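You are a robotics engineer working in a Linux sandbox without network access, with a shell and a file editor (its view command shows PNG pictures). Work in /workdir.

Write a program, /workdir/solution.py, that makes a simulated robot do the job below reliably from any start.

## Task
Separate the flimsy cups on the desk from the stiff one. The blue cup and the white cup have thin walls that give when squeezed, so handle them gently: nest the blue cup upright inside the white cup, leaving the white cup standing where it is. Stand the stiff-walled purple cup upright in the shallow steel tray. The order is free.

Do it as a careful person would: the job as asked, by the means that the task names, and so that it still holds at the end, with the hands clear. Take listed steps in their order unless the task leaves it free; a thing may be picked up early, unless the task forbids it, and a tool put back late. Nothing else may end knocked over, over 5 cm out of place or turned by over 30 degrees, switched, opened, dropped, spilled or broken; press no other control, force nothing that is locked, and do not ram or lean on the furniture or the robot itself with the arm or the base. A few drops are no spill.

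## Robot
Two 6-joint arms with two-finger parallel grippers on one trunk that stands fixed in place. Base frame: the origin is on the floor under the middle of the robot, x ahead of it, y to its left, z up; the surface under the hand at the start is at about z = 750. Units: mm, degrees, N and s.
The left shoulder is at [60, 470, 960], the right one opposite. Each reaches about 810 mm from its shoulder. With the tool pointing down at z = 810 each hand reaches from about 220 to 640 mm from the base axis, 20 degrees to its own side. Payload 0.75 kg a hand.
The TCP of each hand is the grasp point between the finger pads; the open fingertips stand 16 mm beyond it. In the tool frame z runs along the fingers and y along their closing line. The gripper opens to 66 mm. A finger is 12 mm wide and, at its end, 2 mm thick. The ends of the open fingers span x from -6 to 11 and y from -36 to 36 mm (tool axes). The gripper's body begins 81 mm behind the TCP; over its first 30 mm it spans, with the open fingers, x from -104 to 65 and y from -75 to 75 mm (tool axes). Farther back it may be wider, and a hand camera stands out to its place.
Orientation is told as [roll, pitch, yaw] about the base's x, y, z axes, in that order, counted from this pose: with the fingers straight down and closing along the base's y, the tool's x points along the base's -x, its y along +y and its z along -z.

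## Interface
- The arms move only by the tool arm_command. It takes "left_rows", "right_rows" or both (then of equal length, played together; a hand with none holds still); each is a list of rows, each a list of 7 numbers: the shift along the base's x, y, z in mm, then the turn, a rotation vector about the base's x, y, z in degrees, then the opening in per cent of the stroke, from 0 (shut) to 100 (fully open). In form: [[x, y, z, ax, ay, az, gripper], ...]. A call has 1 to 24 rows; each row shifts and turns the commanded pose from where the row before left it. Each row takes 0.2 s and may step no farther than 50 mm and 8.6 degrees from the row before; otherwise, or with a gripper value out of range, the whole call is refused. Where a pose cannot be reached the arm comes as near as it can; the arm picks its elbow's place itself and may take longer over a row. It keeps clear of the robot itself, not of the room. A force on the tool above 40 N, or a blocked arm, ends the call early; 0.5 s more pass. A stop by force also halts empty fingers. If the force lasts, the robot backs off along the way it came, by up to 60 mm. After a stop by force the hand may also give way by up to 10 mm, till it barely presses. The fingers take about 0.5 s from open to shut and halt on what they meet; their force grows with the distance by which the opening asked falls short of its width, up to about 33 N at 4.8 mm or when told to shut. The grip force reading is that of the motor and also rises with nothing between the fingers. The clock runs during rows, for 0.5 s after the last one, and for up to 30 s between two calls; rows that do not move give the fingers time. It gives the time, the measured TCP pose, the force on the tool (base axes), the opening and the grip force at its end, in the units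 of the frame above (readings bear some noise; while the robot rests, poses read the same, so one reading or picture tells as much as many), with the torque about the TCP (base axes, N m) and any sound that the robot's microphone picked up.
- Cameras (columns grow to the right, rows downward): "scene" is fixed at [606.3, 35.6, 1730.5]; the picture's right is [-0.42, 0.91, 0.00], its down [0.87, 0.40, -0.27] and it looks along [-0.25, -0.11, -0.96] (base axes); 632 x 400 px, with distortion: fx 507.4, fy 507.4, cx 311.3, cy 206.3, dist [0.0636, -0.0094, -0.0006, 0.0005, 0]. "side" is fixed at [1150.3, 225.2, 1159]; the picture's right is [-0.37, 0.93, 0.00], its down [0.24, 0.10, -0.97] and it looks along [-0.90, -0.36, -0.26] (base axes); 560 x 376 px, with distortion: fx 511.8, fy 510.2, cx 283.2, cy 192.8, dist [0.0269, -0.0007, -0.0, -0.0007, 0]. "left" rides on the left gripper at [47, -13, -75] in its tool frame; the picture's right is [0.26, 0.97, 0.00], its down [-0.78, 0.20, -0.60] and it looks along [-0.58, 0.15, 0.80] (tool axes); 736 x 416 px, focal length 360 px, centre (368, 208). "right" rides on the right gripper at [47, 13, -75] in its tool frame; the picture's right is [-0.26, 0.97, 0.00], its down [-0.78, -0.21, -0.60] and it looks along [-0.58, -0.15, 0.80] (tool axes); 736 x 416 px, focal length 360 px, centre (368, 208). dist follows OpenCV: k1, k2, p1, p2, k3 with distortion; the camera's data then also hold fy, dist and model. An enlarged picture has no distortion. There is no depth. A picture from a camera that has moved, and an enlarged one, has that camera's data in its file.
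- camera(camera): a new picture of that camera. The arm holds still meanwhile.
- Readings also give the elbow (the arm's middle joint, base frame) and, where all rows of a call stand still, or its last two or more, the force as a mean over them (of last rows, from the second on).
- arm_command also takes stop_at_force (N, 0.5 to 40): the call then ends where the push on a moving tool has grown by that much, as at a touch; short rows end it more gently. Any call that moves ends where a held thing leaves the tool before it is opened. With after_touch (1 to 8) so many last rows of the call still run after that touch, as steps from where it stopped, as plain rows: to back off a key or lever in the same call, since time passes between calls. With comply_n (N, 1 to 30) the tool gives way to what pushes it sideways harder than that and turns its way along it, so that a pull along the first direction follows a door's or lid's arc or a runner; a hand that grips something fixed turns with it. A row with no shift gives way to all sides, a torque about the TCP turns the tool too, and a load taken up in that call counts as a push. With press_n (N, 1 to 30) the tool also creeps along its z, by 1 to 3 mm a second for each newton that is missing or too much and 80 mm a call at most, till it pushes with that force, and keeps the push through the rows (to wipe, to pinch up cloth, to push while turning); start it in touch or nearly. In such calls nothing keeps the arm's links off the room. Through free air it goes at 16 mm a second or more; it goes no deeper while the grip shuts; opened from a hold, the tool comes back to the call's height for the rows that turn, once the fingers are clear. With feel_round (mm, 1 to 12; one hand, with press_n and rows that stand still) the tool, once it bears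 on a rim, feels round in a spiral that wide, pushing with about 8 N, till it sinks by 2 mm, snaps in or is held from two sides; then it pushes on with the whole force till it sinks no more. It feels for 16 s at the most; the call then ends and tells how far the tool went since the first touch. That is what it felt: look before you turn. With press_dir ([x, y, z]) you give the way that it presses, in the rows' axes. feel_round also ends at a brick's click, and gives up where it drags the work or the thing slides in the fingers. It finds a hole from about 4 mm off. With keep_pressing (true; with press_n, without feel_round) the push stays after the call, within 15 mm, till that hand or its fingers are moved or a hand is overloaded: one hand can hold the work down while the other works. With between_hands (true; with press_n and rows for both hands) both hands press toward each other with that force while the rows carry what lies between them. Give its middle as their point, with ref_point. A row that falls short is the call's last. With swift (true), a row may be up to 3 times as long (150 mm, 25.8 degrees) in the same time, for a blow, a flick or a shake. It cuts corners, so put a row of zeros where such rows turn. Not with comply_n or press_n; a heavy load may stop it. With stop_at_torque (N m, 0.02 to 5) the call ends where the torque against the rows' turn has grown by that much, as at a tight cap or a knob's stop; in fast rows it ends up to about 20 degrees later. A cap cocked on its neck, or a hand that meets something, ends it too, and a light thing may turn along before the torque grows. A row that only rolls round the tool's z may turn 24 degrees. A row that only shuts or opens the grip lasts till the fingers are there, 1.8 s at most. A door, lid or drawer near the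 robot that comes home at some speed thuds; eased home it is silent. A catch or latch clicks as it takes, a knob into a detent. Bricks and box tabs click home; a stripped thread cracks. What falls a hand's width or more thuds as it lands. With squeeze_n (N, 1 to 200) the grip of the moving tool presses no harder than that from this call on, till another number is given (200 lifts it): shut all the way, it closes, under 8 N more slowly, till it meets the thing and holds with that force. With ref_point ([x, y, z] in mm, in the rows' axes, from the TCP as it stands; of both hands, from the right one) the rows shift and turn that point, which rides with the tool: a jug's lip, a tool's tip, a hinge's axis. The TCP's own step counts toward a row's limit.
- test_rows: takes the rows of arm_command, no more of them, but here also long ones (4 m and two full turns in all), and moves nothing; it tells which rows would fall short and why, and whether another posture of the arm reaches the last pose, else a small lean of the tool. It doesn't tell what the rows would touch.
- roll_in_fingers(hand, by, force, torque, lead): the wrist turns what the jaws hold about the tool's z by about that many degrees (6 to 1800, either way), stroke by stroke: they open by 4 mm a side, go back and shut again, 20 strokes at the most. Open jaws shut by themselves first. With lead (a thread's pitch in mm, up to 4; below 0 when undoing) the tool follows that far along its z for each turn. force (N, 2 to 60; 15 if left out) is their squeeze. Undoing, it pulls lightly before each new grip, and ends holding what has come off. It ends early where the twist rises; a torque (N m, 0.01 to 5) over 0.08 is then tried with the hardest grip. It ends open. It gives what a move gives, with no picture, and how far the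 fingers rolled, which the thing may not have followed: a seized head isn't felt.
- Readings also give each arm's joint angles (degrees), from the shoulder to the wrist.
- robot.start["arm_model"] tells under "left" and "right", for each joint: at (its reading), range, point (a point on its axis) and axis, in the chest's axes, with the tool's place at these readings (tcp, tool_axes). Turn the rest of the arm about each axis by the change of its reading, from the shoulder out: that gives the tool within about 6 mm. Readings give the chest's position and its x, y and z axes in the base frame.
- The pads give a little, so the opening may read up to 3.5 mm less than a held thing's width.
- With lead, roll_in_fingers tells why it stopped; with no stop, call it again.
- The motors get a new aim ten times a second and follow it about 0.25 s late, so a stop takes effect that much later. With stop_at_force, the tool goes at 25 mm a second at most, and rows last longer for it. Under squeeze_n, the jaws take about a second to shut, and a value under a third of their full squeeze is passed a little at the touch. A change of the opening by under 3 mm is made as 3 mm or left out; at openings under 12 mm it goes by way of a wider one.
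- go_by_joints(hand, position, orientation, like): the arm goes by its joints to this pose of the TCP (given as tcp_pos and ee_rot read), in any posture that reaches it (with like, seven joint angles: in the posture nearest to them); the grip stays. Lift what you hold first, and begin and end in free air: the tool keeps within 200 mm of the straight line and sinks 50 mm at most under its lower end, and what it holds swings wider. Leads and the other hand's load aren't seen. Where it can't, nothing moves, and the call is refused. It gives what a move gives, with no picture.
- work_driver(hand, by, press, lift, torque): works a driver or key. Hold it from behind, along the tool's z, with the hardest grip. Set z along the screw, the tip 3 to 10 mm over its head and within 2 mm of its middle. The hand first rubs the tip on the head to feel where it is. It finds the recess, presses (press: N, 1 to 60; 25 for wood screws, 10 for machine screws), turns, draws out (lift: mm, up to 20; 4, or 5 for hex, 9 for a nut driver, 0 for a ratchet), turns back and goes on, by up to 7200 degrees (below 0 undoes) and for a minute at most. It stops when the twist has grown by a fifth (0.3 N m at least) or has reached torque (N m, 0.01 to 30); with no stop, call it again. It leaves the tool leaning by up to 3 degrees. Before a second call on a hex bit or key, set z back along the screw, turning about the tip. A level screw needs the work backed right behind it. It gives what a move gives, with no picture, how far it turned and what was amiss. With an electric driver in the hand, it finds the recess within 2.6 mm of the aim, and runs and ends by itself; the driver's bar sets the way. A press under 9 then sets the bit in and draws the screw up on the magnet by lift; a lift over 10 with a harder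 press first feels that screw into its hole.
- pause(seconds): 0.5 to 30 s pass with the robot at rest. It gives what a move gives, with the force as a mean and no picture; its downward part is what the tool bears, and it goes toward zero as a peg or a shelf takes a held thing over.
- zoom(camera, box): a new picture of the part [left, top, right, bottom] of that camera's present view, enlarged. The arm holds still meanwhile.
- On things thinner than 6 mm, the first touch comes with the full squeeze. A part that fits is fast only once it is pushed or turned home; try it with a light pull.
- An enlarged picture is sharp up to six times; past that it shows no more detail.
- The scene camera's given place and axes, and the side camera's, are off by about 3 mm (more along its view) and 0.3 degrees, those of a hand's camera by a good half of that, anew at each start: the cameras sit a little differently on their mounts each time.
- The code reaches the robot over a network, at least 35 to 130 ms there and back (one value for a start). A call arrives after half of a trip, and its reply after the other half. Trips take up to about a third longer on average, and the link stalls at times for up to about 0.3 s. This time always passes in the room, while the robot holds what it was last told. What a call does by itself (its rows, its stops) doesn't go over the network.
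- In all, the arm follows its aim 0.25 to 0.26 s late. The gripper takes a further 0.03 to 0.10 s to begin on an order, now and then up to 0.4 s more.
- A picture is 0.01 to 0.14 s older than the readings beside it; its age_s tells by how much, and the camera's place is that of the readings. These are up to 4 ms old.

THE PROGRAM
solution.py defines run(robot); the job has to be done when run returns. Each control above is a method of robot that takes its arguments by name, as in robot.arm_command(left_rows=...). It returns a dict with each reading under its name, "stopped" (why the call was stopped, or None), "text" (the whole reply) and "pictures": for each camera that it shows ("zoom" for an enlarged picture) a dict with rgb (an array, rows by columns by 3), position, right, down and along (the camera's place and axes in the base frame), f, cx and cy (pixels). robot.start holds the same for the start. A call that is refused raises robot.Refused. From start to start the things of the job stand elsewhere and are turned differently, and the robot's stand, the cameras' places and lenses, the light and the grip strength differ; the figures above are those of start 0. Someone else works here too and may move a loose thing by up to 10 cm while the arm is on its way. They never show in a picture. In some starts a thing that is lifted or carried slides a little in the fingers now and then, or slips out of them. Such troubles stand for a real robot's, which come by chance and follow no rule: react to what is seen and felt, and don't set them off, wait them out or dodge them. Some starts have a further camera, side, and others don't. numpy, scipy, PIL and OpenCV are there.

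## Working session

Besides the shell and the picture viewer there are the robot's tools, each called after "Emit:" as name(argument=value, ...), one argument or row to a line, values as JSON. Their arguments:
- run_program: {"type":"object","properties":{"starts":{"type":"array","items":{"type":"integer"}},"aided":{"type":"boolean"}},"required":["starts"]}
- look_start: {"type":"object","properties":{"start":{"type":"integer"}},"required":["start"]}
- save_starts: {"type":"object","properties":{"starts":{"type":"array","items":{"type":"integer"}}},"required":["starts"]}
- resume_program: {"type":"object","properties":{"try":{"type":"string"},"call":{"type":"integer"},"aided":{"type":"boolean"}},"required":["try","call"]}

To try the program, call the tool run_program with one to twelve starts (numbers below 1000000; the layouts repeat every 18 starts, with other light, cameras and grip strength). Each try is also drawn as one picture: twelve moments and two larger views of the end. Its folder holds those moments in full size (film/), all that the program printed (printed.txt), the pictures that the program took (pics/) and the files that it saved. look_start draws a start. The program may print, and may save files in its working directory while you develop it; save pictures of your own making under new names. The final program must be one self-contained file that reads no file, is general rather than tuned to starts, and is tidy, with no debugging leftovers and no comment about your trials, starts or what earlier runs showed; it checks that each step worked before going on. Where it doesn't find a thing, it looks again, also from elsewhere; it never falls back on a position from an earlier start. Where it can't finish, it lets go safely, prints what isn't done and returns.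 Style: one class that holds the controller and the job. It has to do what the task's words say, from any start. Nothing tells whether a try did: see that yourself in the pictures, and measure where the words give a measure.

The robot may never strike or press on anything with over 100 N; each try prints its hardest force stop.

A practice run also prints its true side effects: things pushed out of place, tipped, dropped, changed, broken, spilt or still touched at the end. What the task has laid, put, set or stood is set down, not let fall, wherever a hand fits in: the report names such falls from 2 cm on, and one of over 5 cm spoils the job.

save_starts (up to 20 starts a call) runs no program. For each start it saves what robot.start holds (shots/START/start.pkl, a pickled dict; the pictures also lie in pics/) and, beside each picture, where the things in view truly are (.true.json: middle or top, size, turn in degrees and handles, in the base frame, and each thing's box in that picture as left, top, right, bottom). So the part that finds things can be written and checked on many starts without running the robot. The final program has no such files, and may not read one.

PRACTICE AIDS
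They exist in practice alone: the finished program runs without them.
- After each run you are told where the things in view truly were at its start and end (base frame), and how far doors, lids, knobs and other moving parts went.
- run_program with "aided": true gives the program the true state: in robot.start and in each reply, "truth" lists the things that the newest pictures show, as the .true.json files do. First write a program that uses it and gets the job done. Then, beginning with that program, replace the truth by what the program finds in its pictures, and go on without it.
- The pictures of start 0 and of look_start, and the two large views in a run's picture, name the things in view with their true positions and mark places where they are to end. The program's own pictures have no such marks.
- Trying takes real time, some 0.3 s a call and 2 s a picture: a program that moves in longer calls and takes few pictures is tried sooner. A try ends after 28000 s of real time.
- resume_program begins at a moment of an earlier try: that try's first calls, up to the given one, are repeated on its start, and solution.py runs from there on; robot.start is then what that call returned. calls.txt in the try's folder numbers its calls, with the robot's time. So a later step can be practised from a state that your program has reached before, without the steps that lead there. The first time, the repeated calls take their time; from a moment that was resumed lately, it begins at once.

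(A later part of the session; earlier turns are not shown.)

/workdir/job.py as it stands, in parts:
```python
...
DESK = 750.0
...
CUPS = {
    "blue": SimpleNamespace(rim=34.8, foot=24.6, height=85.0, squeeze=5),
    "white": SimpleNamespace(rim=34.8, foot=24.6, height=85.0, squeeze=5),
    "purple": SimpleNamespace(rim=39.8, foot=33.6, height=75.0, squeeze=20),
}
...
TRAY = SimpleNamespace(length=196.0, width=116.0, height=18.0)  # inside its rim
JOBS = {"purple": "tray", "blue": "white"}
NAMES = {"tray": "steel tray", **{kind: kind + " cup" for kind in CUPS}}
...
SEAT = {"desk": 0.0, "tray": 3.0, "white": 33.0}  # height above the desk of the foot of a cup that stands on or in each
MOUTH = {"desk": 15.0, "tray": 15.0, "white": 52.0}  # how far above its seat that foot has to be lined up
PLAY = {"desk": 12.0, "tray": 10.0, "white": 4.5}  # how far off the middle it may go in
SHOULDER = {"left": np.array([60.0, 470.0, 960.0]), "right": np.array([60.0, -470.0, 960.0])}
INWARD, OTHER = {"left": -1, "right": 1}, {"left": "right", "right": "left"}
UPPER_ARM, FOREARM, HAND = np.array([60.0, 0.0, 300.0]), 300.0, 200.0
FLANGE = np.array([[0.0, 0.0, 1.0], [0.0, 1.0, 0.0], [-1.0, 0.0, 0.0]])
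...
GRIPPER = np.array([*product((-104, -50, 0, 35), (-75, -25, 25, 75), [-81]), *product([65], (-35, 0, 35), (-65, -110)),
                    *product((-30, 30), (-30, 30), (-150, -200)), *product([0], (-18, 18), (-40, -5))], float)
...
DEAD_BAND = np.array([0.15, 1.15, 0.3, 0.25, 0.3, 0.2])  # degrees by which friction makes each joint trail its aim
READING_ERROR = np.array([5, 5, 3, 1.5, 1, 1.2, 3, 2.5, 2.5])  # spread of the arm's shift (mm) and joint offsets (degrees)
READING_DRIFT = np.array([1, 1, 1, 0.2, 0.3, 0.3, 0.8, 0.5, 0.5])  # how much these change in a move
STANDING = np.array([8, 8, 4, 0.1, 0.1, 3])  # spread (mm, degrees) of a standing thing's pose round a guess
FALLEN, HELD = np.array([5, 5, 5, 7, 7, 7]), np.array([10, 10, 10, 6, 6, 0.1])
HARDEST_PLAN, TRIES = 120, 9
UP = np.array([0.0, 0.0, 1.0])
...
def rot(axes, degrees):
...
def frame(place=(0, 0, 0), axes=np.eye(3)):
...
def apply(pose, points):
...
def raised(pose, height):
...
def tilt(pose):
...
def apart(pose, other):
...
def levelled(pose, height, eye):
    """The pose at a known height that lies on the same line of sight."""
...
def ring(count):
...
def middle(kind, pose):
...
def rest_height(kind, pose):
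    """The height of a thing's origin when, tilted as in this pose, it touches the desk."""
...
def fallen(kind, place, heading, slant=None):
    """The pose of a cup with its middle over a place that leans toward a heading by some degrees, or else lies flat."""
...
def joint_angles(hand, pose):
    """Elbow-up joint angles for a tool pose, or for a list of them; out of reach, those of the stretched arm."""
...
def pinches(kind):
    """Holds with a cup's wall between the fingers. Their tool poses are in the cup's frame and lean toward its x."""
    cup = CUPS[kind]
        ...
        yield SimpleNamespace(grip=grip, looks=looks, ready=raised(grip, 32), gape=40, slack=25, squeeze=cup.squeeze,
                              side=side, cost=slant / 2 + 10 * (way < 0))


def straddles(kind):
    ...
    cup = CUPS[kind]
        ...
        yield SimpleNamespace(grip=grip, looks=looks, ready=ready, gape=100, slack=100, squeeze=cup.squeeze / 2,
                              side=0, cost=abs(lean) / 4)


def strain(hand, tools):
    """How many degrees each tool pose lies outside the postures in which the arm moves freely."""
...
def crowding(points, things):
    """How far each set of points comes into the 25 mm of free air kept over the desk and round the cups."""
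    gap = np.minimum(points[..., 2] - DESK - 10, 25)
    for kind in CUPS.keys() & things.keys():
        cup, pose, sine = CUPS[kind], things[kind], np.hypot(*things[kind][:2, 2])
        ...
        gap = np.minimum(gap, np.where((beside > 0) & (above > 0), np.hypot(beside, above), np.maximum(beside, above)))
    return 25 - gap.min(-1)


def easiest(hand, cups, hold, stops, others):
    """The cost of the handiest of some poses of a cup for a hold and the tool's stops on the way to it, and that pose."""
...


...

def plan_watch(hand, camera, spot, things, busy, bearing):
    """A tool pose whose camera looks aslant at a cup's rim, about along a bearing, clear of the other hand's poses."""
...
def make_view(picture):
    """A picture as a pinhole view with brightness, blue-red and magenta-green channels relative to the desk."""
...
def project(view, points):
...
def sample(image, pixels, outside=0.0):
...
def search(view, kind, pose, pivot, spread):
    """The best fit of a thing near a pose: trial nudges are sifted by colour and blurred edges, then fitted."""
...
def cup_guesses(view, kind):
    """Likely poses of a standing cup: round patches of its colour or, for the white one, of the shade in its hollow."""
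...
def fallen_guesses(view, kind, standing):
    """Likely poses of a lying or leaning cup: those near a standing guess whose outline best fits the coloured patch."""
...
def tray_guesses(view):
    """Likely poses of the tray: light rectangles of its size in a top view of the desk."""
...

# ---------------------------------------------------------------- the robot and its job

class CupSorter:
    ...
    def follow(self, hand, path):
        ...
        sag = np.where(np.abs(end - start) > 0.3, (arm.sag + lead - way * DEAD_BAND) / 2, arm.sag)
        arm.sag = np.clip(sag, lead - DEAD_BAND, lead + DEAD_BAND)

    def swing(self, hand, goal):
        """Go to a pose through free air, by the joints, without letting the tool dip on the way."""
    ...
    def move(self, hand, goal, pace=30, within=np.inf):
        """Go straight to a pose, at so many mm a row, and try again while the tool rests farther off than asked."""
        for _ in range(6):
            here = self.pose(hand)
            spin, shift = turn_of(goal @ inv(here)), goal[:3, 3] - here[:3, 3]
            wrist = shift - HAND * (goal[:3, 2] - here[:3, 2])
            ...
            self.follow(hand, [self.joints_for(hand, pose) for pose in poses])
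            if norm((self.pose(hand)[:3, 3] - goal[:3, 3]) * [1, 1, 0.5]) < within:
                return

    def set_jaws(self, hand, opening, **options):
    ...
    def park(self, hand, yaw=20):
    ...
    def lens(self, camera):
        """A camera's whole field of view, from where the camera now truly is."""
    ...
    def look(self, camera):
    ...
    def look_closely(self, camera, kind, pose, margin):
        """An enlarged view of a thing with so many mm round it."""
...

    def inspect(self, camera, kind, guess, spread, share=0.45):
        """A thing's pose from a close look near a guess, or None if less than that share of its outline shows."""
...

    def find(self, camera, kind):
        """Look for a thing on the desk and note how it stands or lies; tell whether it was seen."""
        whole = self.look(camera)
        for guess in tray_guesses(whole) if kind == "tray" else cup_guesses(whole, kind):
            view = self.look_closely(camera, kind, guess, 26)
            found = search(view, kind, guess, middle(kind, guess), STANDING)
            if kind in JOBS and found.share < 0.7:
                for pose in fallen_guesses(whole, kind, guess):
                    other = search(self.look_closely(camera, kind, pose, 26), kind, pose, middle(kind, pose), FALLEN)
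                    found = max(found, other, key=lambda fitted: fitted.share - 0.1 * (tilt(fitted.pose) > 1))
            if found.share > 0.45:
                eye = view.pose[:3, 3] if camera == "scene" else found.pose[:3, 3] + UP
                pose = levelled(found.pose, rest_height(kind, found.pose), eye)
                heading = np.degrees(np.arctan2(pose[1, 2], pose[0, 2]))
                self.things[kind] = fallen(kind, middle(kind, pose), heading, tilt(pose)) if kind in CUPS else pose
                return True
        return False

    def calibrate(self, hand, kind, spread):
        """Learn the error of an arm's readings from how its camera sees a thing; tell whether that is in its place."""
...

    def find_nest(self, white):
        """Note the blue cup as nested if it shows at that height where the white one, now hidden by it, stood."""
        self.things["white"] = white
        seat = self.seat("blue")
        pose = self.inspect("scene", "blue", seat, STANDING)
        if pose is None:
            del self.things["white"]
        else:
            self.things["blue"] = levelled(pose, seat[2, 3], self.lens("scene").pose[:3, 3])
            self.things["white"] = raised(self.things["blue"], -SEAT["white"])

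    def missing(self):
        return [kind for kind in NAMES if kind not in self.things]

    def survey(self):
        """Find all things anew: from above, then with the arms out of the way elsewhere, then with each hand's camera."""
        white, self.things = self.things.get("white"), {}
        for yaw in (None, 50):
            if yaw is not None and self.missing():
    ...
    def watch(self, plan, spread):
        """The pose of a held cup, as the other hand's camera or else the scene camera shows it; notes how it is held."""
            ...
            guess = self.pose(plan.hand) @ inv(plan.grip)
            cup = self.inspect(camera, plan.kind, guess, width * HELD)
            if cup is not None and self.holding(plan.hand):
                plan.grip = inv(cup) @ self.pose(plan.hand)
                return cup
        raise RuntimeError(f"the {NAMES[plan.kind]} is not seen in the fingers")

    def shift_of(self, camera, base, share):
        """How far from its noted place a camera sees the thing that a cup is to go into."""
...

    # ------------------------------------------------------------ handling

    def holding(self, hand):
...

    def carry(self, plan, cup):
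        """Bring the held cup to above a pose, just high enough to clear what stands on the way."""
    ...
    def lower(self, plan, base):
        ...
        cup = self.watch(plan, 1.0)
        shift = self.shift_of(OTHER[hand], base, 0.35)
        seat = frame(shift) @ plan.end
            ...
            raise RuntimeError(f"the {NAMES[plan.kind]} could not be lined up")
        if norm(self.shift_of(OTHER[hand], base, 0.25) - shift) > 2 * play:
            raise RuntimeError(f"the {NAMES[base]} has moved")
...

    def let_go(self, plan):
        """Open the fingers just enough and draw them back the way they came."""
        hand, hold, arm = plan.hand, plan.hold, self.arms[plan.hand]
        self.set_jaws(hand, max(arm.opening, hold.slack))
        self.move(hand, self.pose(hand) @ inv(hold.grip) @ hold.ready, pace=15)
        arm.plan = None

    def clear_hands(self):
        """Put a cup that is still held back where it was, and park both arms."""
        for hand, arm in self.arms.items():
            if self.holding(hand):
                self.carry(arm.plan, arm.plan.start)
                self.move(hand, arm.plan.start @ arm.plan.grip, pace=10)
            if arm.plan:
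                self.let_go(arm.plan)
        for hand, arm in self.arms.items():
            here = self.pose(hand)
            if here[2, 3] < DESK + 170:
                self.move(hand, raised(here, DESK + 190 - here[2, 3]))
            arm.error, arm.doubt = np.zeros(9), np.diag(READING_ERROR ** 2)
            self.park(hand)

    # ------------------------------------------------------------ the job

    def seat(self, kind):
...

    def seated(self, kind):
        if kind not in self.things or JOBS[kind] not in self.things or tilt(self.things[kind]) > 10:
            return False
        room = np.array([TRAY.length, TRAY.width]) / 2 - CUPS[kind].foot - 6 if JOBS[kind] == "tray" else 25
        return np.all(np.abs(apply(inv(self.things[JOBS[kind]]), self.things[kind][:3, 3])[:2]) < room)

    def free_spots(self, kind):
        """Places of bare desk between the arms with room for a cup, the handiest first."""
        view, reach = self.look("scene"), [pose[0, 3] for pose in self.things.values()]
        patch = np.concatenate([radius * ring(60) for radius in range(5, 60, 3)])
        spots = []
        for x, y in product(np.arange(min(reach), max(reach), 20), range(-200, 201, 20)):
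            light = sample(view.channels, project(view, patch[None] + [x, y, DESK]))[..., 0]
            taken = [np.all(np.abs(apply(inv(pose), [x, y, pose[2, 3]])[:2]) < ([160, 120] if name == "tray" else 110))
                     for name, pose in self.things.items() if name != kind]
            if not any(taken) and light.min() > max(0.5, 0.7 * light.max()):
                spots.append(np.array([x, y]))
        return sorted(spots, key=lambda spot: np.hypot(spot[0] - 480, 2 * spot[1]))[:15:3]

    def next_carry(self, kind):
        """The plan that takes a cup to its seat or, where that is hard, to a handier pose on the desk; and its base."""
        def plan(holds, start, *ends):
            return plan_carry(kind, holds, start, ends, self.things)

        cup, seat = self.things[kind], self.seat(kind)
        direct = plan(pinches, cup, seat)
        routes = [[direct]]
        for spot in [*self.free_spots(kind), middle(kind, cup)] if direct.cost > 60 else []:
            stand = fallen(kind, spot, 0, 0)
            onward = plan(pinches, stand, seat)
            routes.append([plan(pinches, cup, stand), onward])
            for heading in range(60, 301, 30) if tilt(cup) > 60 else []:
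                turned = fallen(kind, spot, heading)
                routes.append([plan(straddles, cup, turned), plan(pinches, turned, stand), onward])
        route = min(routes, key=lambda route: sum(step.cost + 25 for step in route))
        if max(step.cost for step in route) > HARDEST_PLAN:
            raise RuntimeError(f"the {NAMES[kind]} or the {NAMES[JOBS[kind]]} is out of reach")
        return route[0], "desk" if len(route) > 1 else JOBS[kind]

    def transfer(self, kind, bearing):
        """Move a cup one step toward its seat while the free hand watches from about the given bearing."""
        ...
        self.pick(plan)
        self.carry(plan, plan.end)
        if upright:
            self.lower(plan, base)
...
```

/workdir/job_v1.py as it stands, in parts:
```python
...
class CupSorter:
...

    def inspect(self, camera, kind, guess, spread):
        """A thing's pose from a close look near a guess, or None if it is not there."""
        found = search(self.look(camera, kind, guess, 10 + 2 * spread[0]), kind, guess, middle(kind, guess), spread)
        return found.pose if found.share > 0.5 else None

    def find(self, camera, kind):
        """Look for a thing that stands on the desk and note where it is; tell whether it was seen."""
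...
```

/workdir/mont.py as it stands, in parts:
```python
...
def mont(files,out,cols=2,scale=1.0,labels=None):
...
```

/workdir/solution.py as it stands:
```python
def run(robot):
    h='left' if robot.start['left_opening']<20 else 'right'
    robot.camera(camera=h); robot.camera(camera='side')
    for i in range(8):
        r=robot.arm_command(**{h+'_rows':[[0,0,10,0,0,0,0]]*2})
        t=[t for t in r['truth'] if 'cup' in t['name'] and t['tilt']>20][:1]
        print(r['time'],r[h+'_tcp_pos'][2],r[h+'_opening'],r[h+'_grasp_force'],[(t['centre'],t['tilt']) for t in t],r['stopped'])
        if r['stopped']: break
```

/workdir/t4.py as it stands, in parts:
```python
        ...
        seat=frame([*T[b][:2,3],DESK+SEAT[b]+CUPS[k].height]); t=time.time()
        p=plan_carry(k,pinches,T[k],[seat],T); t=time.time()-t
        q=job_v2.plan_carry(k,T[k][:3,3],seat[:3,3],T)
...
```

```bash
cd /workdir
grep -n "find scene tray" -B3 runs/016_start204/log.txt | sed -n 1,10p | cut -c1-170; sed -n '/ 100.8 PLAN/,/missed/p' runs/016_start203/log.txt | grep -E "move|swing" | cut -c1-150; python3 mont.py /tmp/m.png 3 0.8 $(ls runs/016_start204/f0[0-9]_tray.jpg | head -3) $(ls runs/016_start204/pics/*scene.png | sed -n 8p) $(ls runs/016_start203/pics/*scene.png | sed -n 12p)
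```

```text
3-   8.3   f00 c7 white step [-13.7   0.2  -2.8  -0.    0.    0. ] hits 80 share 1.00 mid [ 521.3 -174.8  789.7] tilt 0.0 
4-   8.3 find scene white True (array([ 521.6, -174.8,  792.5]), 0)
5-   8.3   f01 c9 tray step [-5.9  1.   1.5  0.   0.   5.8] hits 32 share 0.51 mid [223.8 499.6 760.5] tilt 0.0 
6:   8.3 find scene tray True (array([223.3, 500.5, 759. ]), 0)
--
34-  46.4   f07 c38 white step [-13.7   0.2  -2.8  -0.    0.    0. ] hits 80 share 1.00 mid [ 521.3 -174.8  789.7] tilt 0.0 
35-  46.4 find scene white True (array([ 521.6, -174.8,  792.5]), 0)
36-  46.4   f08 c40 tray step [-6.1  0.7  0.7  0.  -0.   5.8] hits 32 share 0.51 mid [223.6 499.3 759.7] tilt 0.0 
37:  46.4 find scene tray True (array([223.4, 499.8, 759. ]), 0)
--
 115.1 swing c98 l [ 556.7   90.7 1010.2] err [ -6.7  -2.6 -17.7] q [-33  35  57 -19  59  33] op 66.0 
 124.3 swing c103 r [262.8 -11.8 940. ] err [  0.5  -8.1 -13.8] q [  74   20   93  -27   54 -115] op 66.0 
 125.7 move c104 r [262.8 -11.8 881.7] err [-1.8 -0.3 -0.6] q [  75   24   96  -33   46 -108] op 66.0 
 127.5 move c106 r [270.6  -9.  842.8] err [ 0.4 -0.2 -1.1] q [  72   29   96  -34   42 -108] op 66.0 
 133.2 move c113 r [262.    6.5 785.5] err [ 2.  -3.5 13.3] q [  74   36   94  -38   39 -102] op 27.0 
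 138.4 move c120 r [289.7  22.2 782.4] err [-23.9 -20.   17.3] q [  74   36   94  -38   39 -102] op 27.0 
```

View /tmp/m.png

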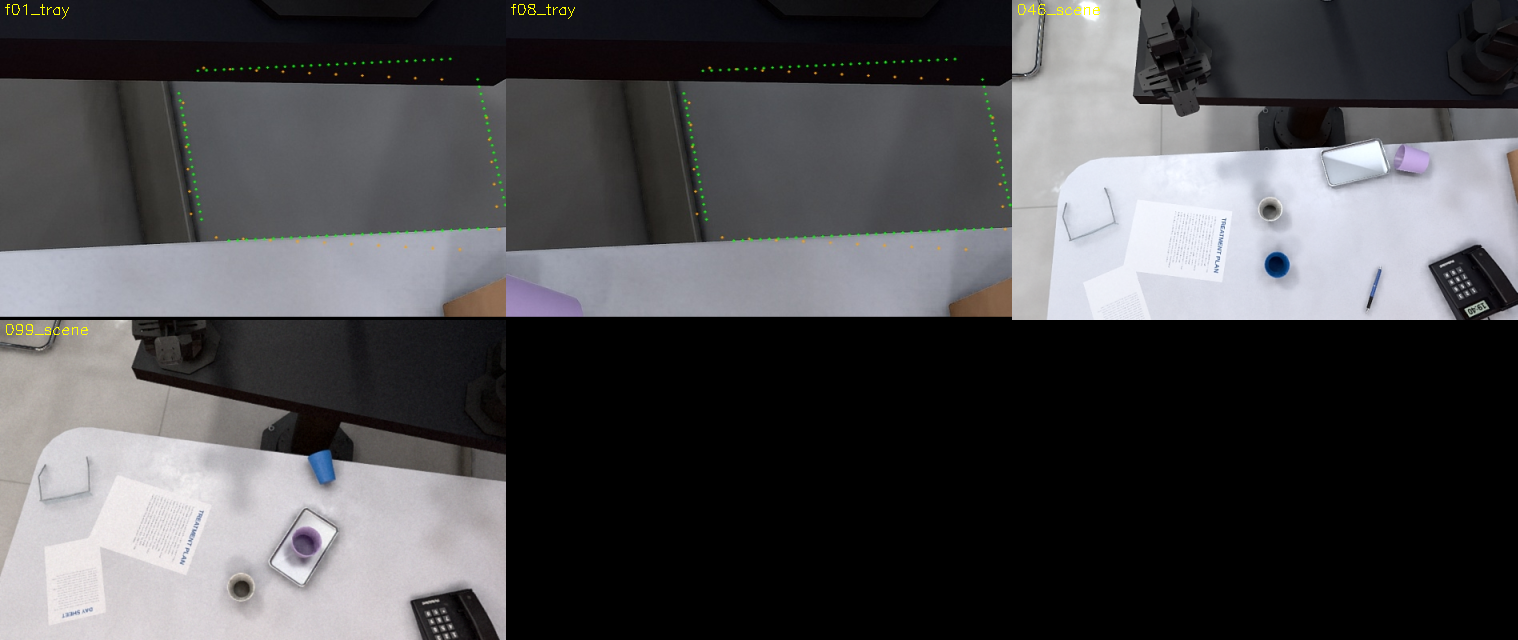

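```bash
cd /workdir && python3 - <<'E'
import json,cv2,numpy as np
from job import *
from mont import mont
ims=[]
for f in ('runs/016_start204/pics/046_scene','runs/011_start104/pics/000_side','shots/0/pics/000_side'):
    import pickle
    p=json.load(open(f+'.json')); p=p.get('camera',p) if 'f' not in p else p
    p['rgb']=cv2.imread(f+'.png')[:,:,::-1]; v=make_view(p); im=np.uint8(np.clip(v.channels[...,0],0,1)**0.5*255); im=cv2.cvtColor(im,8)
    for z in (833,793):
        for q in project(v,np.linspace([200,-560,z],[200,560,z],40)): cv2.circle(im,(int(q[0]),int(q[1])),1,(0,0,255),-1)
    ims.append(im)
mont(ims,'/tmp/m.png',3,0.9)
E
```

```text
(no output)
```

View /tmp/m.png

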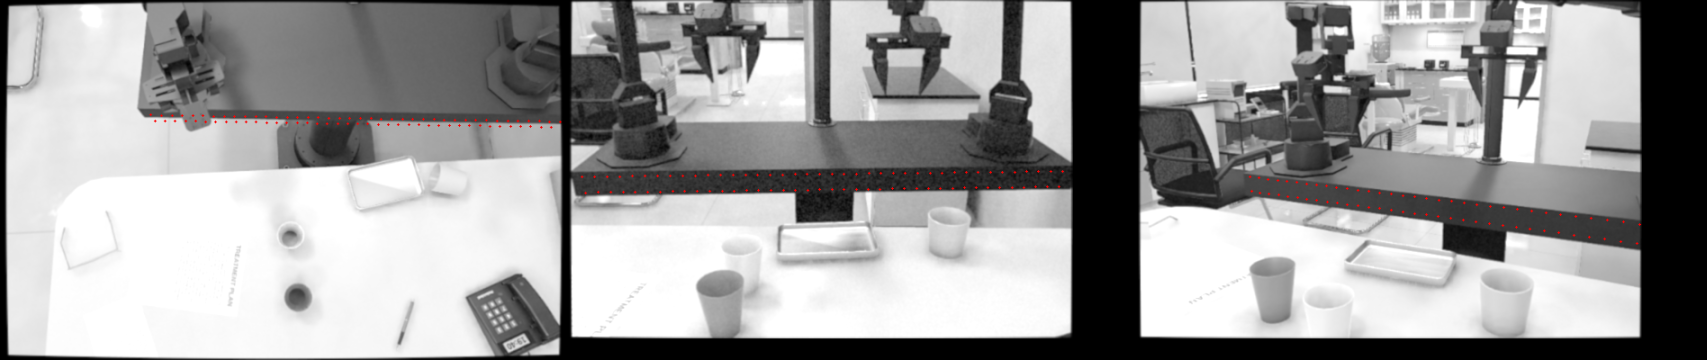

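```bash
cd /workdir && for d in runs/01[0126]*; do a=$(grep -B1 "find scene blue True" $d/log.txt | head -1 | grep -oE "[0-9.]+ ?\] tilt" | cut -d']' -f1); b=$(grep -A1 "find scene white False" $d/log.txt | tail -1 | grep -oE "share [0-9.]+|[0-9.]+ ?\] tilt" | sed 's/\] tilt//; s/share//' | tr '\n' ' '); echo "$a $b"; done | awk 'NF==3{printf "%.0f/%.0f(%.2f) ",$1-792.5,$3-825.5,$2}'; echo; python3 - <<'E'
import pickle,glob,numpy as np
S={}
for d in glob.glob('/workdir/runs/01[1256]*'):
    R=pickle.load(open(d+'/log.pkl','rb')); n={}
    for i,r in enumerate(R):
        if r['spread'][0]==4 and r['spread'][5]==1.5:
            k=r['kind']; st='post' if R[i-1]['spread'][5]>0.1 else ('above' if R[i-1]['spread'][5]==0.1 else 'in')
            S.setdefault((k,st),[]).append(round(r['share'],2))
        if r['spread'][5]<=0.1: S.setdefault((r['kind'],'watch'),[]).append(round(r['share'],2))
        if abs(r['spread'][0]-2.44)<0.05: S.setdefault((r['kind'],'third'),[]).append(round(r['hits']))
for k,v in S.items(): print(k,len(v),np.sort(v)[:14],np.median(v))
E
```

```text
-3/-2(0.96) -5/-1(0.98) -1/-0(1.00) -2/2(1.00) -5/-0(1.00) -1/2(0.94) -5/-2(0.96) -6/-5(0.97) -4/-4(0.98) -0/1(0.91) -4/0(0.89) -8/-4(1.00) 0/2(0.97) -7/-2(0.97) -4/-4(1.00) 0/2(0.99) -7/0(1.00) -2/-0(0.95) -3/-2(0.95) -3/-0(0.99) -3/-0(1.00) -5/1(0.97) -6/-2(0.95) 2/2(0.94) Traceback (most recent call last):
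  File "<stdin>", line 10, in <module>
KeyError: 'hits'
```

```bash
cd /workdir && cat > st.py <<'E'
import pickle,glob,sys,numpy as np
np.set_printoptions(linewidth=200)
S={}
for d in sys.argv[1:]:
    R=pickle.load(open(d+'/log.pkl','rb')); n={}
    for i,r in enumerate(R):
        k=r['kind']; sp=r['spread']; key=None
        if sp[0]==4 and sp[3]==0.05: key='post' if R[i-1]['spread'][5]>0.1 else ('above' if R[i-1]['spread'][5]==0.1 else 'in')
        if sp[5]<=0.1: key='watch'
        if abs(sp[0]-2.44)<0.05: key='third'
        if sp[0]==4 and sp[3]==1.5: key='second'
        if key: S.setdefault((k,key),[]).append((round(float(r['share']),2),d[5:].replace('start','')+':%d'%i))
for k,v in S.items(): v.sort(); print(k,len(v),'med',v[len(v)//2][0],' '.join('%.2f@%s'%x for x in v[:5]))
E
python3 st.py runs/01[125]* runs/016_start20[125678]
```

```text
('tray', 'post') 28 med 0.96 0.59@016_206:22 0.69@011_101:10 0.69@016_208:39 0.77@016_208:21 0.85@012_178912:9
('purple', 'second') 32 med 0.75 0.66@011_104:12 0.67@011_102:10 0.67@012_856789:10 0.68@012_289123:10 0.69@012_745673:11
('purple', 'third') 32 med 0.84 0.43@011_104:13 0.68@012_391234:12 0.68@016_207:24 0.71@011_102:11 0.71@012_856789:11
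('purple', 'watch') 81 med 0.86 0.65@016_208:47 0.71@012_634562:16 0.72@011_101:18 0.73@016_201:28 0.74@012_745673:16
('tray', 'above') 26 med 0.82 0.62@012_967891:14 0.64@011_12:13 0.66@011_102:13 0.77@011_105:14 0.78@011_106:14
('tray', 'in') 26 med 0.8 0.61@012_967891:17 0.65@011_12:16 0.68@011_102:16 0.72@016_206:30 0.73@012_856789:16
('white', 'post') 34 med 0.88 0.76@012_391234:81 0.77@012_391234:49 0.79@012_634562:25 0.79@016_202:69 0.81@012_300001:25
('blue', 'second') 36 med 0.95 0.78@016_207:62 0.82@016_207:45 0.84@011_103:27 0.87@012_967891:27 0.87@015_55555:14
('blue', 'third') 36 med 0.9 0.75@016_207:46 0.77@016_207:63 0.82@012_412347:28 0.82@015_55555:15 0.83@011_104:43
('blue', 'watch') 100 med 0.87 0.43@016_207:64 0.64@016_207:68 0.66@016_207:71 0.68@016_207:70 0.70@016_207:69
('white', 'above') 27 med 0.66 0.56@012_391234:40 0.58@012_412347:30 0.60@011_100:32 0.61@011_102:38 0.61@012_391234:86
('white', 'in') 25 med 0.65 0.50@016_201:65 0.54@016_205:51 0.58@012_178912:34 0.59@012_523458:34 0.60@016_208:65
```

```bash
cd /workdir && python3 - <<'E'
s=open('job.py').read()
def sub(a,b,new):
    global s
    i=s.index(a); j=s.index(b,i); s=s[:i]+new+s[j:]
def rep(a,b):
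    global s
    assert s.count(a)==1,(a,s.count(a)); s=s.replace(a,b)
rep('UPPER_ARM, FOREARM','SHELF = SimpleNamespace(front=195.0, top=843.0)  # the part of the trunk that bears the arms\nUPPER_ARM, FOREARM')
rep('''free air kept over the desk and round the cups."""
    gap = np.minimum(points[..., 2] - DESK - 10, 25)
''','''free air kept round the desk, the trunk and the cups."""
    gap = np.minimum(points[..., 2] - DESK - 10, np.maximum(points[..., 0] - SHELF.front, points[..., 2] - SHELF.top))
''')
rep("    return 25 - gap.min(-1)","    return np.maximum(25 - gap.min(-1), 0)")
rep("side=side, cost=slant / 2","side=side, spins=range(0, 360, 15), cost=slant / 2")
rep("side=0, cost=abs(lean) / 4","side=0, spins=[0], cost=abs(lean) / 4")
sub('def easiest(','def plan_watch(','''def easiest(hand, cups, spins, stops, others):
    """The cost of the handiest of some poses of a cup, spun about its axis, and that pose.

    The stops are poses of the tool in the cup's frame; the first is the one in which it holds the cup."""
    cups = (np.array(cups)[:, None] @ [frame(axes=rot("z", angle)) for angle in spins]).reshape(-1, 4, 4)
    grasps, lifted = cups @ stops[0], cups @ stops[0]
    lifted[:, 2, 3] = DESK + 190
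    tools = np.concatenate([lifted] + [cups @ stop for stop in stops])
    body = GRIPPER @ tools[:, :3, :3].swapaxes(1, 2) + tools[:, None, :3, 3]
    costs = (strain(hand, tools) ** 2 / 3 + crowding(body, others) ** 2 / 5).reshape(-1, len(cups)).max(0)
    costs += np.abs(joint_angles(hand, grasps)[:, [3, 5]]).sum(1) / 25
    return costs.min(), cups[costs.argmin()]


def plan_carry(kind, holds, start, end, others):
    """The easiest hand and hold that take a cup from one pose to another."""
    plans = []
    for hand, hold in product(SHOULDER, holds(kind)):
        taking, first = easiest(hand, [start], hold.spins, [hold.grip, hold.ready, *hold.looks], others)
        leaving, last = easiest(hand, [end], hold.spins, [hold.grip], others)
        cost = hold.cost + 4 * (hold.side == -INWARD[hand]) + taking + leaving
        plans.append(SimpleNamespace(kind=kind, cost=cost, hand=hand, hold=hold, grip=hold.grip, start=first, end=last))
    return min(plans, key=lambda plan: plan.cost)


''')
rep("        arm.sag = np.clip(sag, lead - DEAD_BAND, lead + DEAD_BAND)","        arm.sag = np.clip(sag, lead - DEAD_BAND, lead + DEAD_BAND).clip(-MOST_SAG, MOST_SAG)")
rep("READING_ERROR = ","MOST_SAG = 3.5\nREADING_ERROR = ")
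rep('''rests farther off than asked."""
''','''rests farther off than asked."""
        if strain(hand, goal) > 35:
            raise RuntimeError(f"the {hand} hand cannot reach its goal")
''')
rep('''            if norm((self.pose(hand)[:3, 3] - goal[:3, 3]) * [1, 1, 0.5]) < within:
                return
''','''            miss = norm((self.pose(hand)[:3, 3] - goal[:3, 3]) * [1, 1, 0.5])
            if miss < within or miss > 20:
                break
        if miss > max(within, 9):
            raise RuntimeError(f"the {hand} hand fell short of its goal")
''')
sub('    def find(self','    def calibrate(','''    def find(self, camera, kind):
        """Look for a thing on the desk and note how it stands or lies; tell whether it was seen."""
        whole, best = self.look(camera), SimpleNamespace(share=0.0)
        for guess, spread in guesses(whole, kind):
            found = self.inspect(camera, kind, guess, spread)
            if found.share > best.share + 0.05:
                best = found
            if best.share > 0.7:
                break
        if best.share < 0.58:
            return False
        eye = whole.pose[:3, 3] if camera == "scene" else best.pose[:3, 3] + UP  # a hand's tilt is too unsure to go by
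        pose = levelled(best.pose, rest_height(kind, best.pose), eye)
        heading = np.degrees(np.arctan2(pose[1, 2], pose[0, 2]))
        self.things[kind] = fallen(kind, middle(kind, pose), heading, tilt(pose)) if kind in CUPS else pose
        return True

''')
sub('    def inspect(self','    def find(self','''    def inspect(self, camera, kind, guess, spread):
        """The best fit of a thing near a guess, from a close look."""
        view = self.look_closely(camera, kind, guess, 12 + 2 * spread[0])
        return search(view, kind, guess, middle(kind, guess), spread)

''')
sub('# ---------------------------------------------------------------- the robot and','# ---------------------------------------------------------------- the robot and','''def guesses(view, kind):
    """Poses in which to look for a thing, the likeliest first, each with its spread."""
    standing = tray_guesses(view) if kind == "tray" else cup_guesses(view, kind)
    yield from ((pose, STANDING) for pose in standing)
    for patch in standing if kind in JOBS else []:
        yield from ((pose, FALLEN) for pose in fallen_guesses(view, kind, patch))


''')
sub('    def find_nest(','    def missing(','''    def find_nest(self, white):
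        """Note the blue cup as being in the white one if it shows raised where that, now hidden by it, stood."""
        self.things["white"] = white
        seat = self.seat("blue")
        found = self.inspect("scene", "blue", seat, STANDING)
        rise = found.pose[2, 3] - seat[2, 3]
        if found.share < 0.58 or rise < -14:
            del self.things["white"]
        elif rise > 14:
            self.things["blue"] = found.pose
        else:
            self.things["blue"] = levelled(found.pose, seat[2, 3], self.lens("scene").pose[:3, 3])
            self.things["white"] = raised(self.things["blue"], -SEAT["white"])

    def others(self, kind):
        return {name: pose for name, pose in self.things.items() if name != kind}

''')
rep('''            cup = self.inspect(camera, plan.kind, guess, width * HELD)
            if cup is not None and self.holding(plan.hand):
                plan.grip = inv(cup) @ self.pose(plan.hand)
                return cup
''','''            found = self.inspect(camera, plan.kind, guess, width * HELD)
            if found.share > 0.5 and self.holding(plan.hand):
                plan.grip = inv(found.pose) @ self.pose(plan.hand)
                return found.pose
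''')
sub('    def shift_of(','    # ------------------------------------------------------------ handling','''    def shift_of(self, camera, base):
        """How far from its noted place a camera sees the thing that a cup is to go into."""
        if base == "desk":
            return np.zeros(3)
        noted = self.things[base]
        found = self.inspect(camera, base, noted, STANDING / 2)
        if found.share < 0.35 or apart(found.pose, noted) > 15:
            raise RuntimeError(f"the {NAMES[base]} is not seen where it was")
        return (levelled(found.pose, noted[2, 3], self.lens(camera).pose[:3, 3]) - noted)[:3, 3]

''')
s=s.replace("base, 0.35)","base)").replace("base, 0.25)","base)")
sub('    def carry(','    def let_go(','''    def aim(self, plan, cups):
        """End a plan in the pose that is handiest for how the cup now sits in the fingers; tell if that is in reach."""
        cost, plan.end = easiest(plan.hand, cups, plan.hold.spins, [plan.grip], self.others(plan.kind))
        return cost < HARDEST_PLAN

    def carry(self, plan):
        """Bring the held cup to above the plan's end, just high enough to clear what stands on the way."""
        hand, here, goal = plan.hand, self.pose(plan.hand), plan.end @ plan.grip
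        way = np.linspace(here[:2, 3], goal[:2, 3], 20)
        turning = max(tilt(plan.end), tilt(here @ inv(plan.grip))) > CROOKED
        tops = [max(pose[2, 3], DESK + 2 * CUPS[kind].rim) for kind, pose in self.others(plan.kind).items()
                if kind in CUPS and norm(way - pose[:2, 3], axis=1).min() < (220 if turning else 135)]
        level = max([DESK + TRAY.height, *tops]) + CUPS[plan.kind].height + 22 + 5 * turning
        self.move(hand, raised(here, level - here[2, 3]), pace=20, within=5)
        if turning:
            self.swing(hand, raised(goal, level - goal[2, 3]))
        self.move(hand, raised(goal, level - goal[2, 3]), pace=25, within=4)
        if not self.holding(hand):
            raise RuntimeError(f"the {NAMES[plan.kind]} slipped out")

    def lower(self, plan, base):
        """Steer the held cup, as the other hand sees it, through the mouth of its place and down onto its seat."""
        def hold_at(height, **options):
            self.move(plan.hand, raised(plan.end, height) @ plan.grip, **options)

        def off_centre():
            return apart(cup @ frame(-CUPS[plan.kind].height * UP), plan.end)

        watcher, mouth, play = OTHER[plan.hand], MOUTH[base], PLAY[base]
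        cup, shift = self.watch(plan, 1.0), self.shift_of(watcher, base)
        plan.end = frame(shift) @ plan.end
        for _ in range(8):
            ready = off_centre() < play / 2 and tilt(cup) < 4 and cup[2, 3] < plan.end[2, 3] + mouth + 14
            if ready:
                hold_at(mouth - 8, pace=8)
            elif tilt(cup) < CROOKED:
                hold_at(mouth + 8, pace=15, within=play / 3)
            elif self.aim(plan, [plan.end]):
                self.carry(plan)
            else:
                break
            cup = self.watch(plan, 0.5)
            if ready and off_centre() < 1.5 * play and tilt(cup) < 6:
                if norm(self.shift_of(watcher, base) - shift) > 2 * play:
                    break
                if base == "white":
                    hold_at(16, pace=10, within=1.8)
                hold_at(1, pace=8)
                return
        raise RuntimeError(f"the {NAMES[plan.kind]} could not be lined up with its place")

    def put_back(self, plan):
        """Set a held cup down where it was or, if it has turned too far in the fingers for that, on bare desk."""
        spots = self.free_spots(plan.kind)
        standing = [fallen(plan.kind, spot, 0, 0) for spot in spots]
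        lying = [fallen(plan.kind, spot, heading) for spot in spots for heading in range(0, 360, 30)]
        if any(self.aim(plan, cups) for cups in ([plan.start], standing, lying) if cups):
            self.carry(plan)
            self.move(plan.hand, plan.end @ plan.grip, pace=10)

''')
sub('    def let_go(','    # ------------------------------------------------------------ the job','''    def let_go(self, plan):
        """Open the fingers just enough and draw them back the way they came."""
        hand, hold, arm = plan.hand, plan.hold, self.arms[plan.hand]
        arm.plan = None
        self.set_jaws(hand, max(arm.opening, hold.slack))
        self.move(hand, self.pose(hand) @ inv(plan.grip) @ hold.ready @ inv(hold.grip) @ plan.grip, pace=15)

    def clear_hands(self):
        """Put down a cup that is still held, and park both arms."""
        for hand, arm in self.arms.items():
            try:
                if self.holding(hand):
                    self.put_back(arm.plan)
            finally:
                if arm.plan:
                    self.let_go(arm.plan)
            here = self.pose(hand)
            if here[2, 3] < DESK + 170:
                self.move(hand, raised(here, DESK + 190 - here[2, 3]))
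        for hand, arm in self.arms.items():
            arm.error, arm.doubt = np.zeros(9), np.diag(READING_ERROR ** 2)
            self.park(hand)

''')
sub('    def seated(','    def transfer(','''    def seated(self, kind):
        if kind not in self.things or JOBS[kind] not in self.things:
            return False
        cup, base = self.things[kind], self.things[JOBS[kind]]
        room = np.array([TRAY.length, TRAY.width]) / 2 - CUPS[kind].foot - 3 if JOBS[kind] == "tray" else 10
        inside = np.all(np.abs(apply(inv(base), cup[:3, 3])[:2]) < room)
        return inside and tilt(cup) < 8 and abs(cup[2, 3] - self.seat(kind)[2, 3]) < 10

    def free_spots(self, kind):
        """Some places with room for a cup: bare desk between the arms, the handiest first, and where it is now."""
        def roomy(spot, gap):
            half = {name: [TRAY.length / 2, TRAY.width / 2] if name == "tray" else CUPS[name].rim for name in self.things}
            return all(np.max(np.abs(apply(inv(pose), [*spot, pose[2, 3]])[:2]) - half[name]) > gap
                       for name, pose in self.others(kind).items())

        def bare(spot):
            light = sample(view.channels, project(view, patch[None] + [*spot, DESK]))[..., 0]
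            return light.min() > max(0.5, 0.7 * light.max())

        view, own = self.look("scene"), middle(kind, self.things[kind])[:2]
        patch = np.concatenate([radius * ring(60) for radius in range(5, 60, 3)])
        reach = [pose[0, 3] for pose in self.things.values()]
        grid = product(np.arange(min(reach), max(reach), 20), range(-200, 201, 20))
        spots = sorted((spot for spot in grid if roomy(spot, 65) and bare(spot)), key=lambda spot: np.hypot(spot[0] - 480, 2 * spot[1]))
        return spots[:15:3] + [own] * roomy(own, 50)

    def next_carry(self, kind):
        """The first step of the easiest route to a cup's seat, and what the cup is set on or in after it.

        Where no one hold reaches both ends, the cup is stood on the desk between; a lying one may be turned before that."""
        def plan(holds, start, end):
            return plan_carry(kind, holds, start, end, self.others(kind))

        cup, seat = self.things[kind], self.seat(kind)
        routes = [[plan(pinches, cup, seat)]]
        for spot in self.free_spots(kind) if routes[0][0].cost > 60 else []:
            stand = fallen(kind, spot, 0, 0)
            onward = plan(pinches, stand, seat)
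            routes.append([plan(pinches, cup, stand), onward])
            for heading in range(60, 301, 30) if tilt(cup) > 60 else []:
                turned = fallen(kind, spot, heading)
                first = plan(straddles, cup, turned)
                if first.cost < HARDEST_PLAN:
                    routes += [[first, plan(pinches, turned, seat)], [first, plan(pinches, turned, stand), onward]]
        route = min(routes, key=lambda route: sum(step.cost + 25 for step in route))
        if max(step.cost for step in route) > HARDEST_PLAN:
            raise RuntimeError(f"the {NAMES[kind]} or the {NAMES[JOBS[kind]]} is out of reach")
        return route[0], "desk" if len(route) > 1 else JOBS[kind]

''')
rep("        self.carry(plan, plan.end)\n","        self.carry(plan)\n")
rep("HARDEST_PLAN, TRIES = 120, 9","CROOKED = 15  # degrees of tilt from which a held cup is righted well above its place\nHARDEST_PLAN, TRIES = 120, 9")
open('job.py','w').write(s)
E
python3 t4.py | sed 's/old.\{1,16\}new//g' | cut -c1-120; cp dev.py solution.py; python3 -m pyflakes job.py 2>&1 | head
```

```text
0  | p  l-1 21 c104 [85 -7 38  3] [ 61   0  49 -11] | b  r+1 50 c102 [ 48  54  61 -82] [ 53 -25  25  41]
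1  | p  l-1 16 c101 [50 -4 60 -2] [94 -5 39  0] | b  r+1 16 c98 [93  4 40 12] [57 -6 61 47]
2  | p  l-1 11 c100 [68 -3 56 -9] [78 -5 52  0] | b  r+1 16 c97 [106   9  35  -3] [58 -3 60 35]
3  | p  l-1 16 c101 [50 -4 60  0] [93 -5 40  0] | b  r+1 40 c99 [ 74  44  67 -98] [67  4 27  4]
4  | p  l-1 11 c100 [87 -5 48 -1] [76 -6 54  6] | b  l-1 45 c96 [ 52   1  25 -11] [ 66 -16  23  12]
5  | p  l-1 40 c102 [ 72 -33  27  40] [ 58   5  28 -15] | b  r+1 50 c109 [ 65  59  41 -78] [48 -6 24 17]
6  | p  l-1 11 c100 [91 -5 46  0] [95 -6 45  2] | b  r+1 40 c98 [58 -2 28 14] [ 97  48  25 -59]
7  | p  l-1 11 c100 [54 -5 64  4] [85 -5 49 -1] | b  r+1 45 c100 [  97   55   59 -110] [55  5 27  2]
8  | p  l-1 11 c101 [72 -4 55 -4] [ 60   0  60 -22] | b  r+1 40 c100 [  81   43   69 -105] [58 -1 32 12]
9  | p  l-1 11 c100 [126  -7  31   0] [109  -3  38 -10] | b  l-1 36 c96 [ 59   0  34 -11] [ 85   5  25 -20]
10  | p  l-1 35 c101 [71 -4 27 -1] [80  0 23 -8] | b  r+1 40 c97 [ 76  42  32 -54] [60  7 31  0]
11  | p  l-1 16 c102 [ 51   3  59 -30] [94 -7 40  4] | b  r+1 40 c99 [57  0 28  9] [105  56  27 -71]
12  | p  l-1 11 c100 [65 -3 58 -9] [111  -5  37  -2] | b  r+1 31 c585 [49 10 45 -6] [11  0 65 13]
13  | p  l-1 16 c102 [ 51   0  59 -20] [ 79  -2  46 -10] | b  r+1 16 c97 [84  9 45 -6] [56  0 60 24]
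14  | p  l-1 11 c100 [112  -3  36 -11] [65 -4 58 -4] | b  r+1 16 c97 [49 -5 61 45] [74  8 54 -4]
15  | p  l-1 16 c102 [ 51  -1  59 -12] [ 89  -1  41 -11] | b  r+1 45 c97 [ 68  45  29 -53] [56  1 26  8]
16  | p  l-1 35 c103 [ 81 -14  23  13] [ 79   7  24 -18] | b  r+1 40 c100 [  88   43   68 -109] [57 -8 32 22]
17  | p  l-1 40 c105 [ 67 -16  24  15] [ 72 -43  69 103] | b  r+1 36 c99 [100  45  24 -56] [67  5 33  2]
0.08625030517578125
python3.13: No module named pyflakes
```

```bash
cd /workdir && sed -i 's/plan_carry(k,pinches,T\[k\],\[seat\],T)/plan_carry(k,pinches,T[k],seat,{a:b for a,b in T.items() if a!=k})/' t4.py && python3 t4.py | sed 's/old.\{1,16\}new//g; s/\[[^]]*\]//g' | tr '\n' ';'
```

```text
0  | p  l-1 21 c11   | b  r+1 50 c33  ;1  | p  l-1 21 c11   | b  r+1 16 c10  ;2  | p  l-1 11 c6   | b  r+1 16 c10  ;3  | p  l-1 16 c10   | b  r+1 31 c19  ;4  | p  l-1 11 c6   | b  l-1 45 c30  ;5  | p  l-1 40 c24   | b  r+1 55 c39  ;6  | p  l-1 11 c6   | b  r+1 40 c26  ;7  | p  l-1 11 c6   | b  r+1 45 c30  ;8  | p  l-1 11 c6   | b  r+1 40 c27  ;9  | p  l-1 11 c6   | b  l-1 36 c19  ;10  | p  l-1 25 c14   | b  r+1 36 c21  ;11  | p  l-1 21 c12   | b  r+1 40 c27  ;12  | p  l-1 11 c6   | b  r+1 31 c506  ;13  | p  l-1 21 c12   | b  r+1 16 c9  ;14  | p  l-1 11 c6   | b  r+1 26 c14  ;15  | p  l-1 21 c11   | b  r+1 45 c27  ;16  | p  l-1 21 c11   | b  r+1 40 c27  ;17  | p  l-1 30 c19   | b  r+1 26 c14  ;0.07284760475158691;
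```

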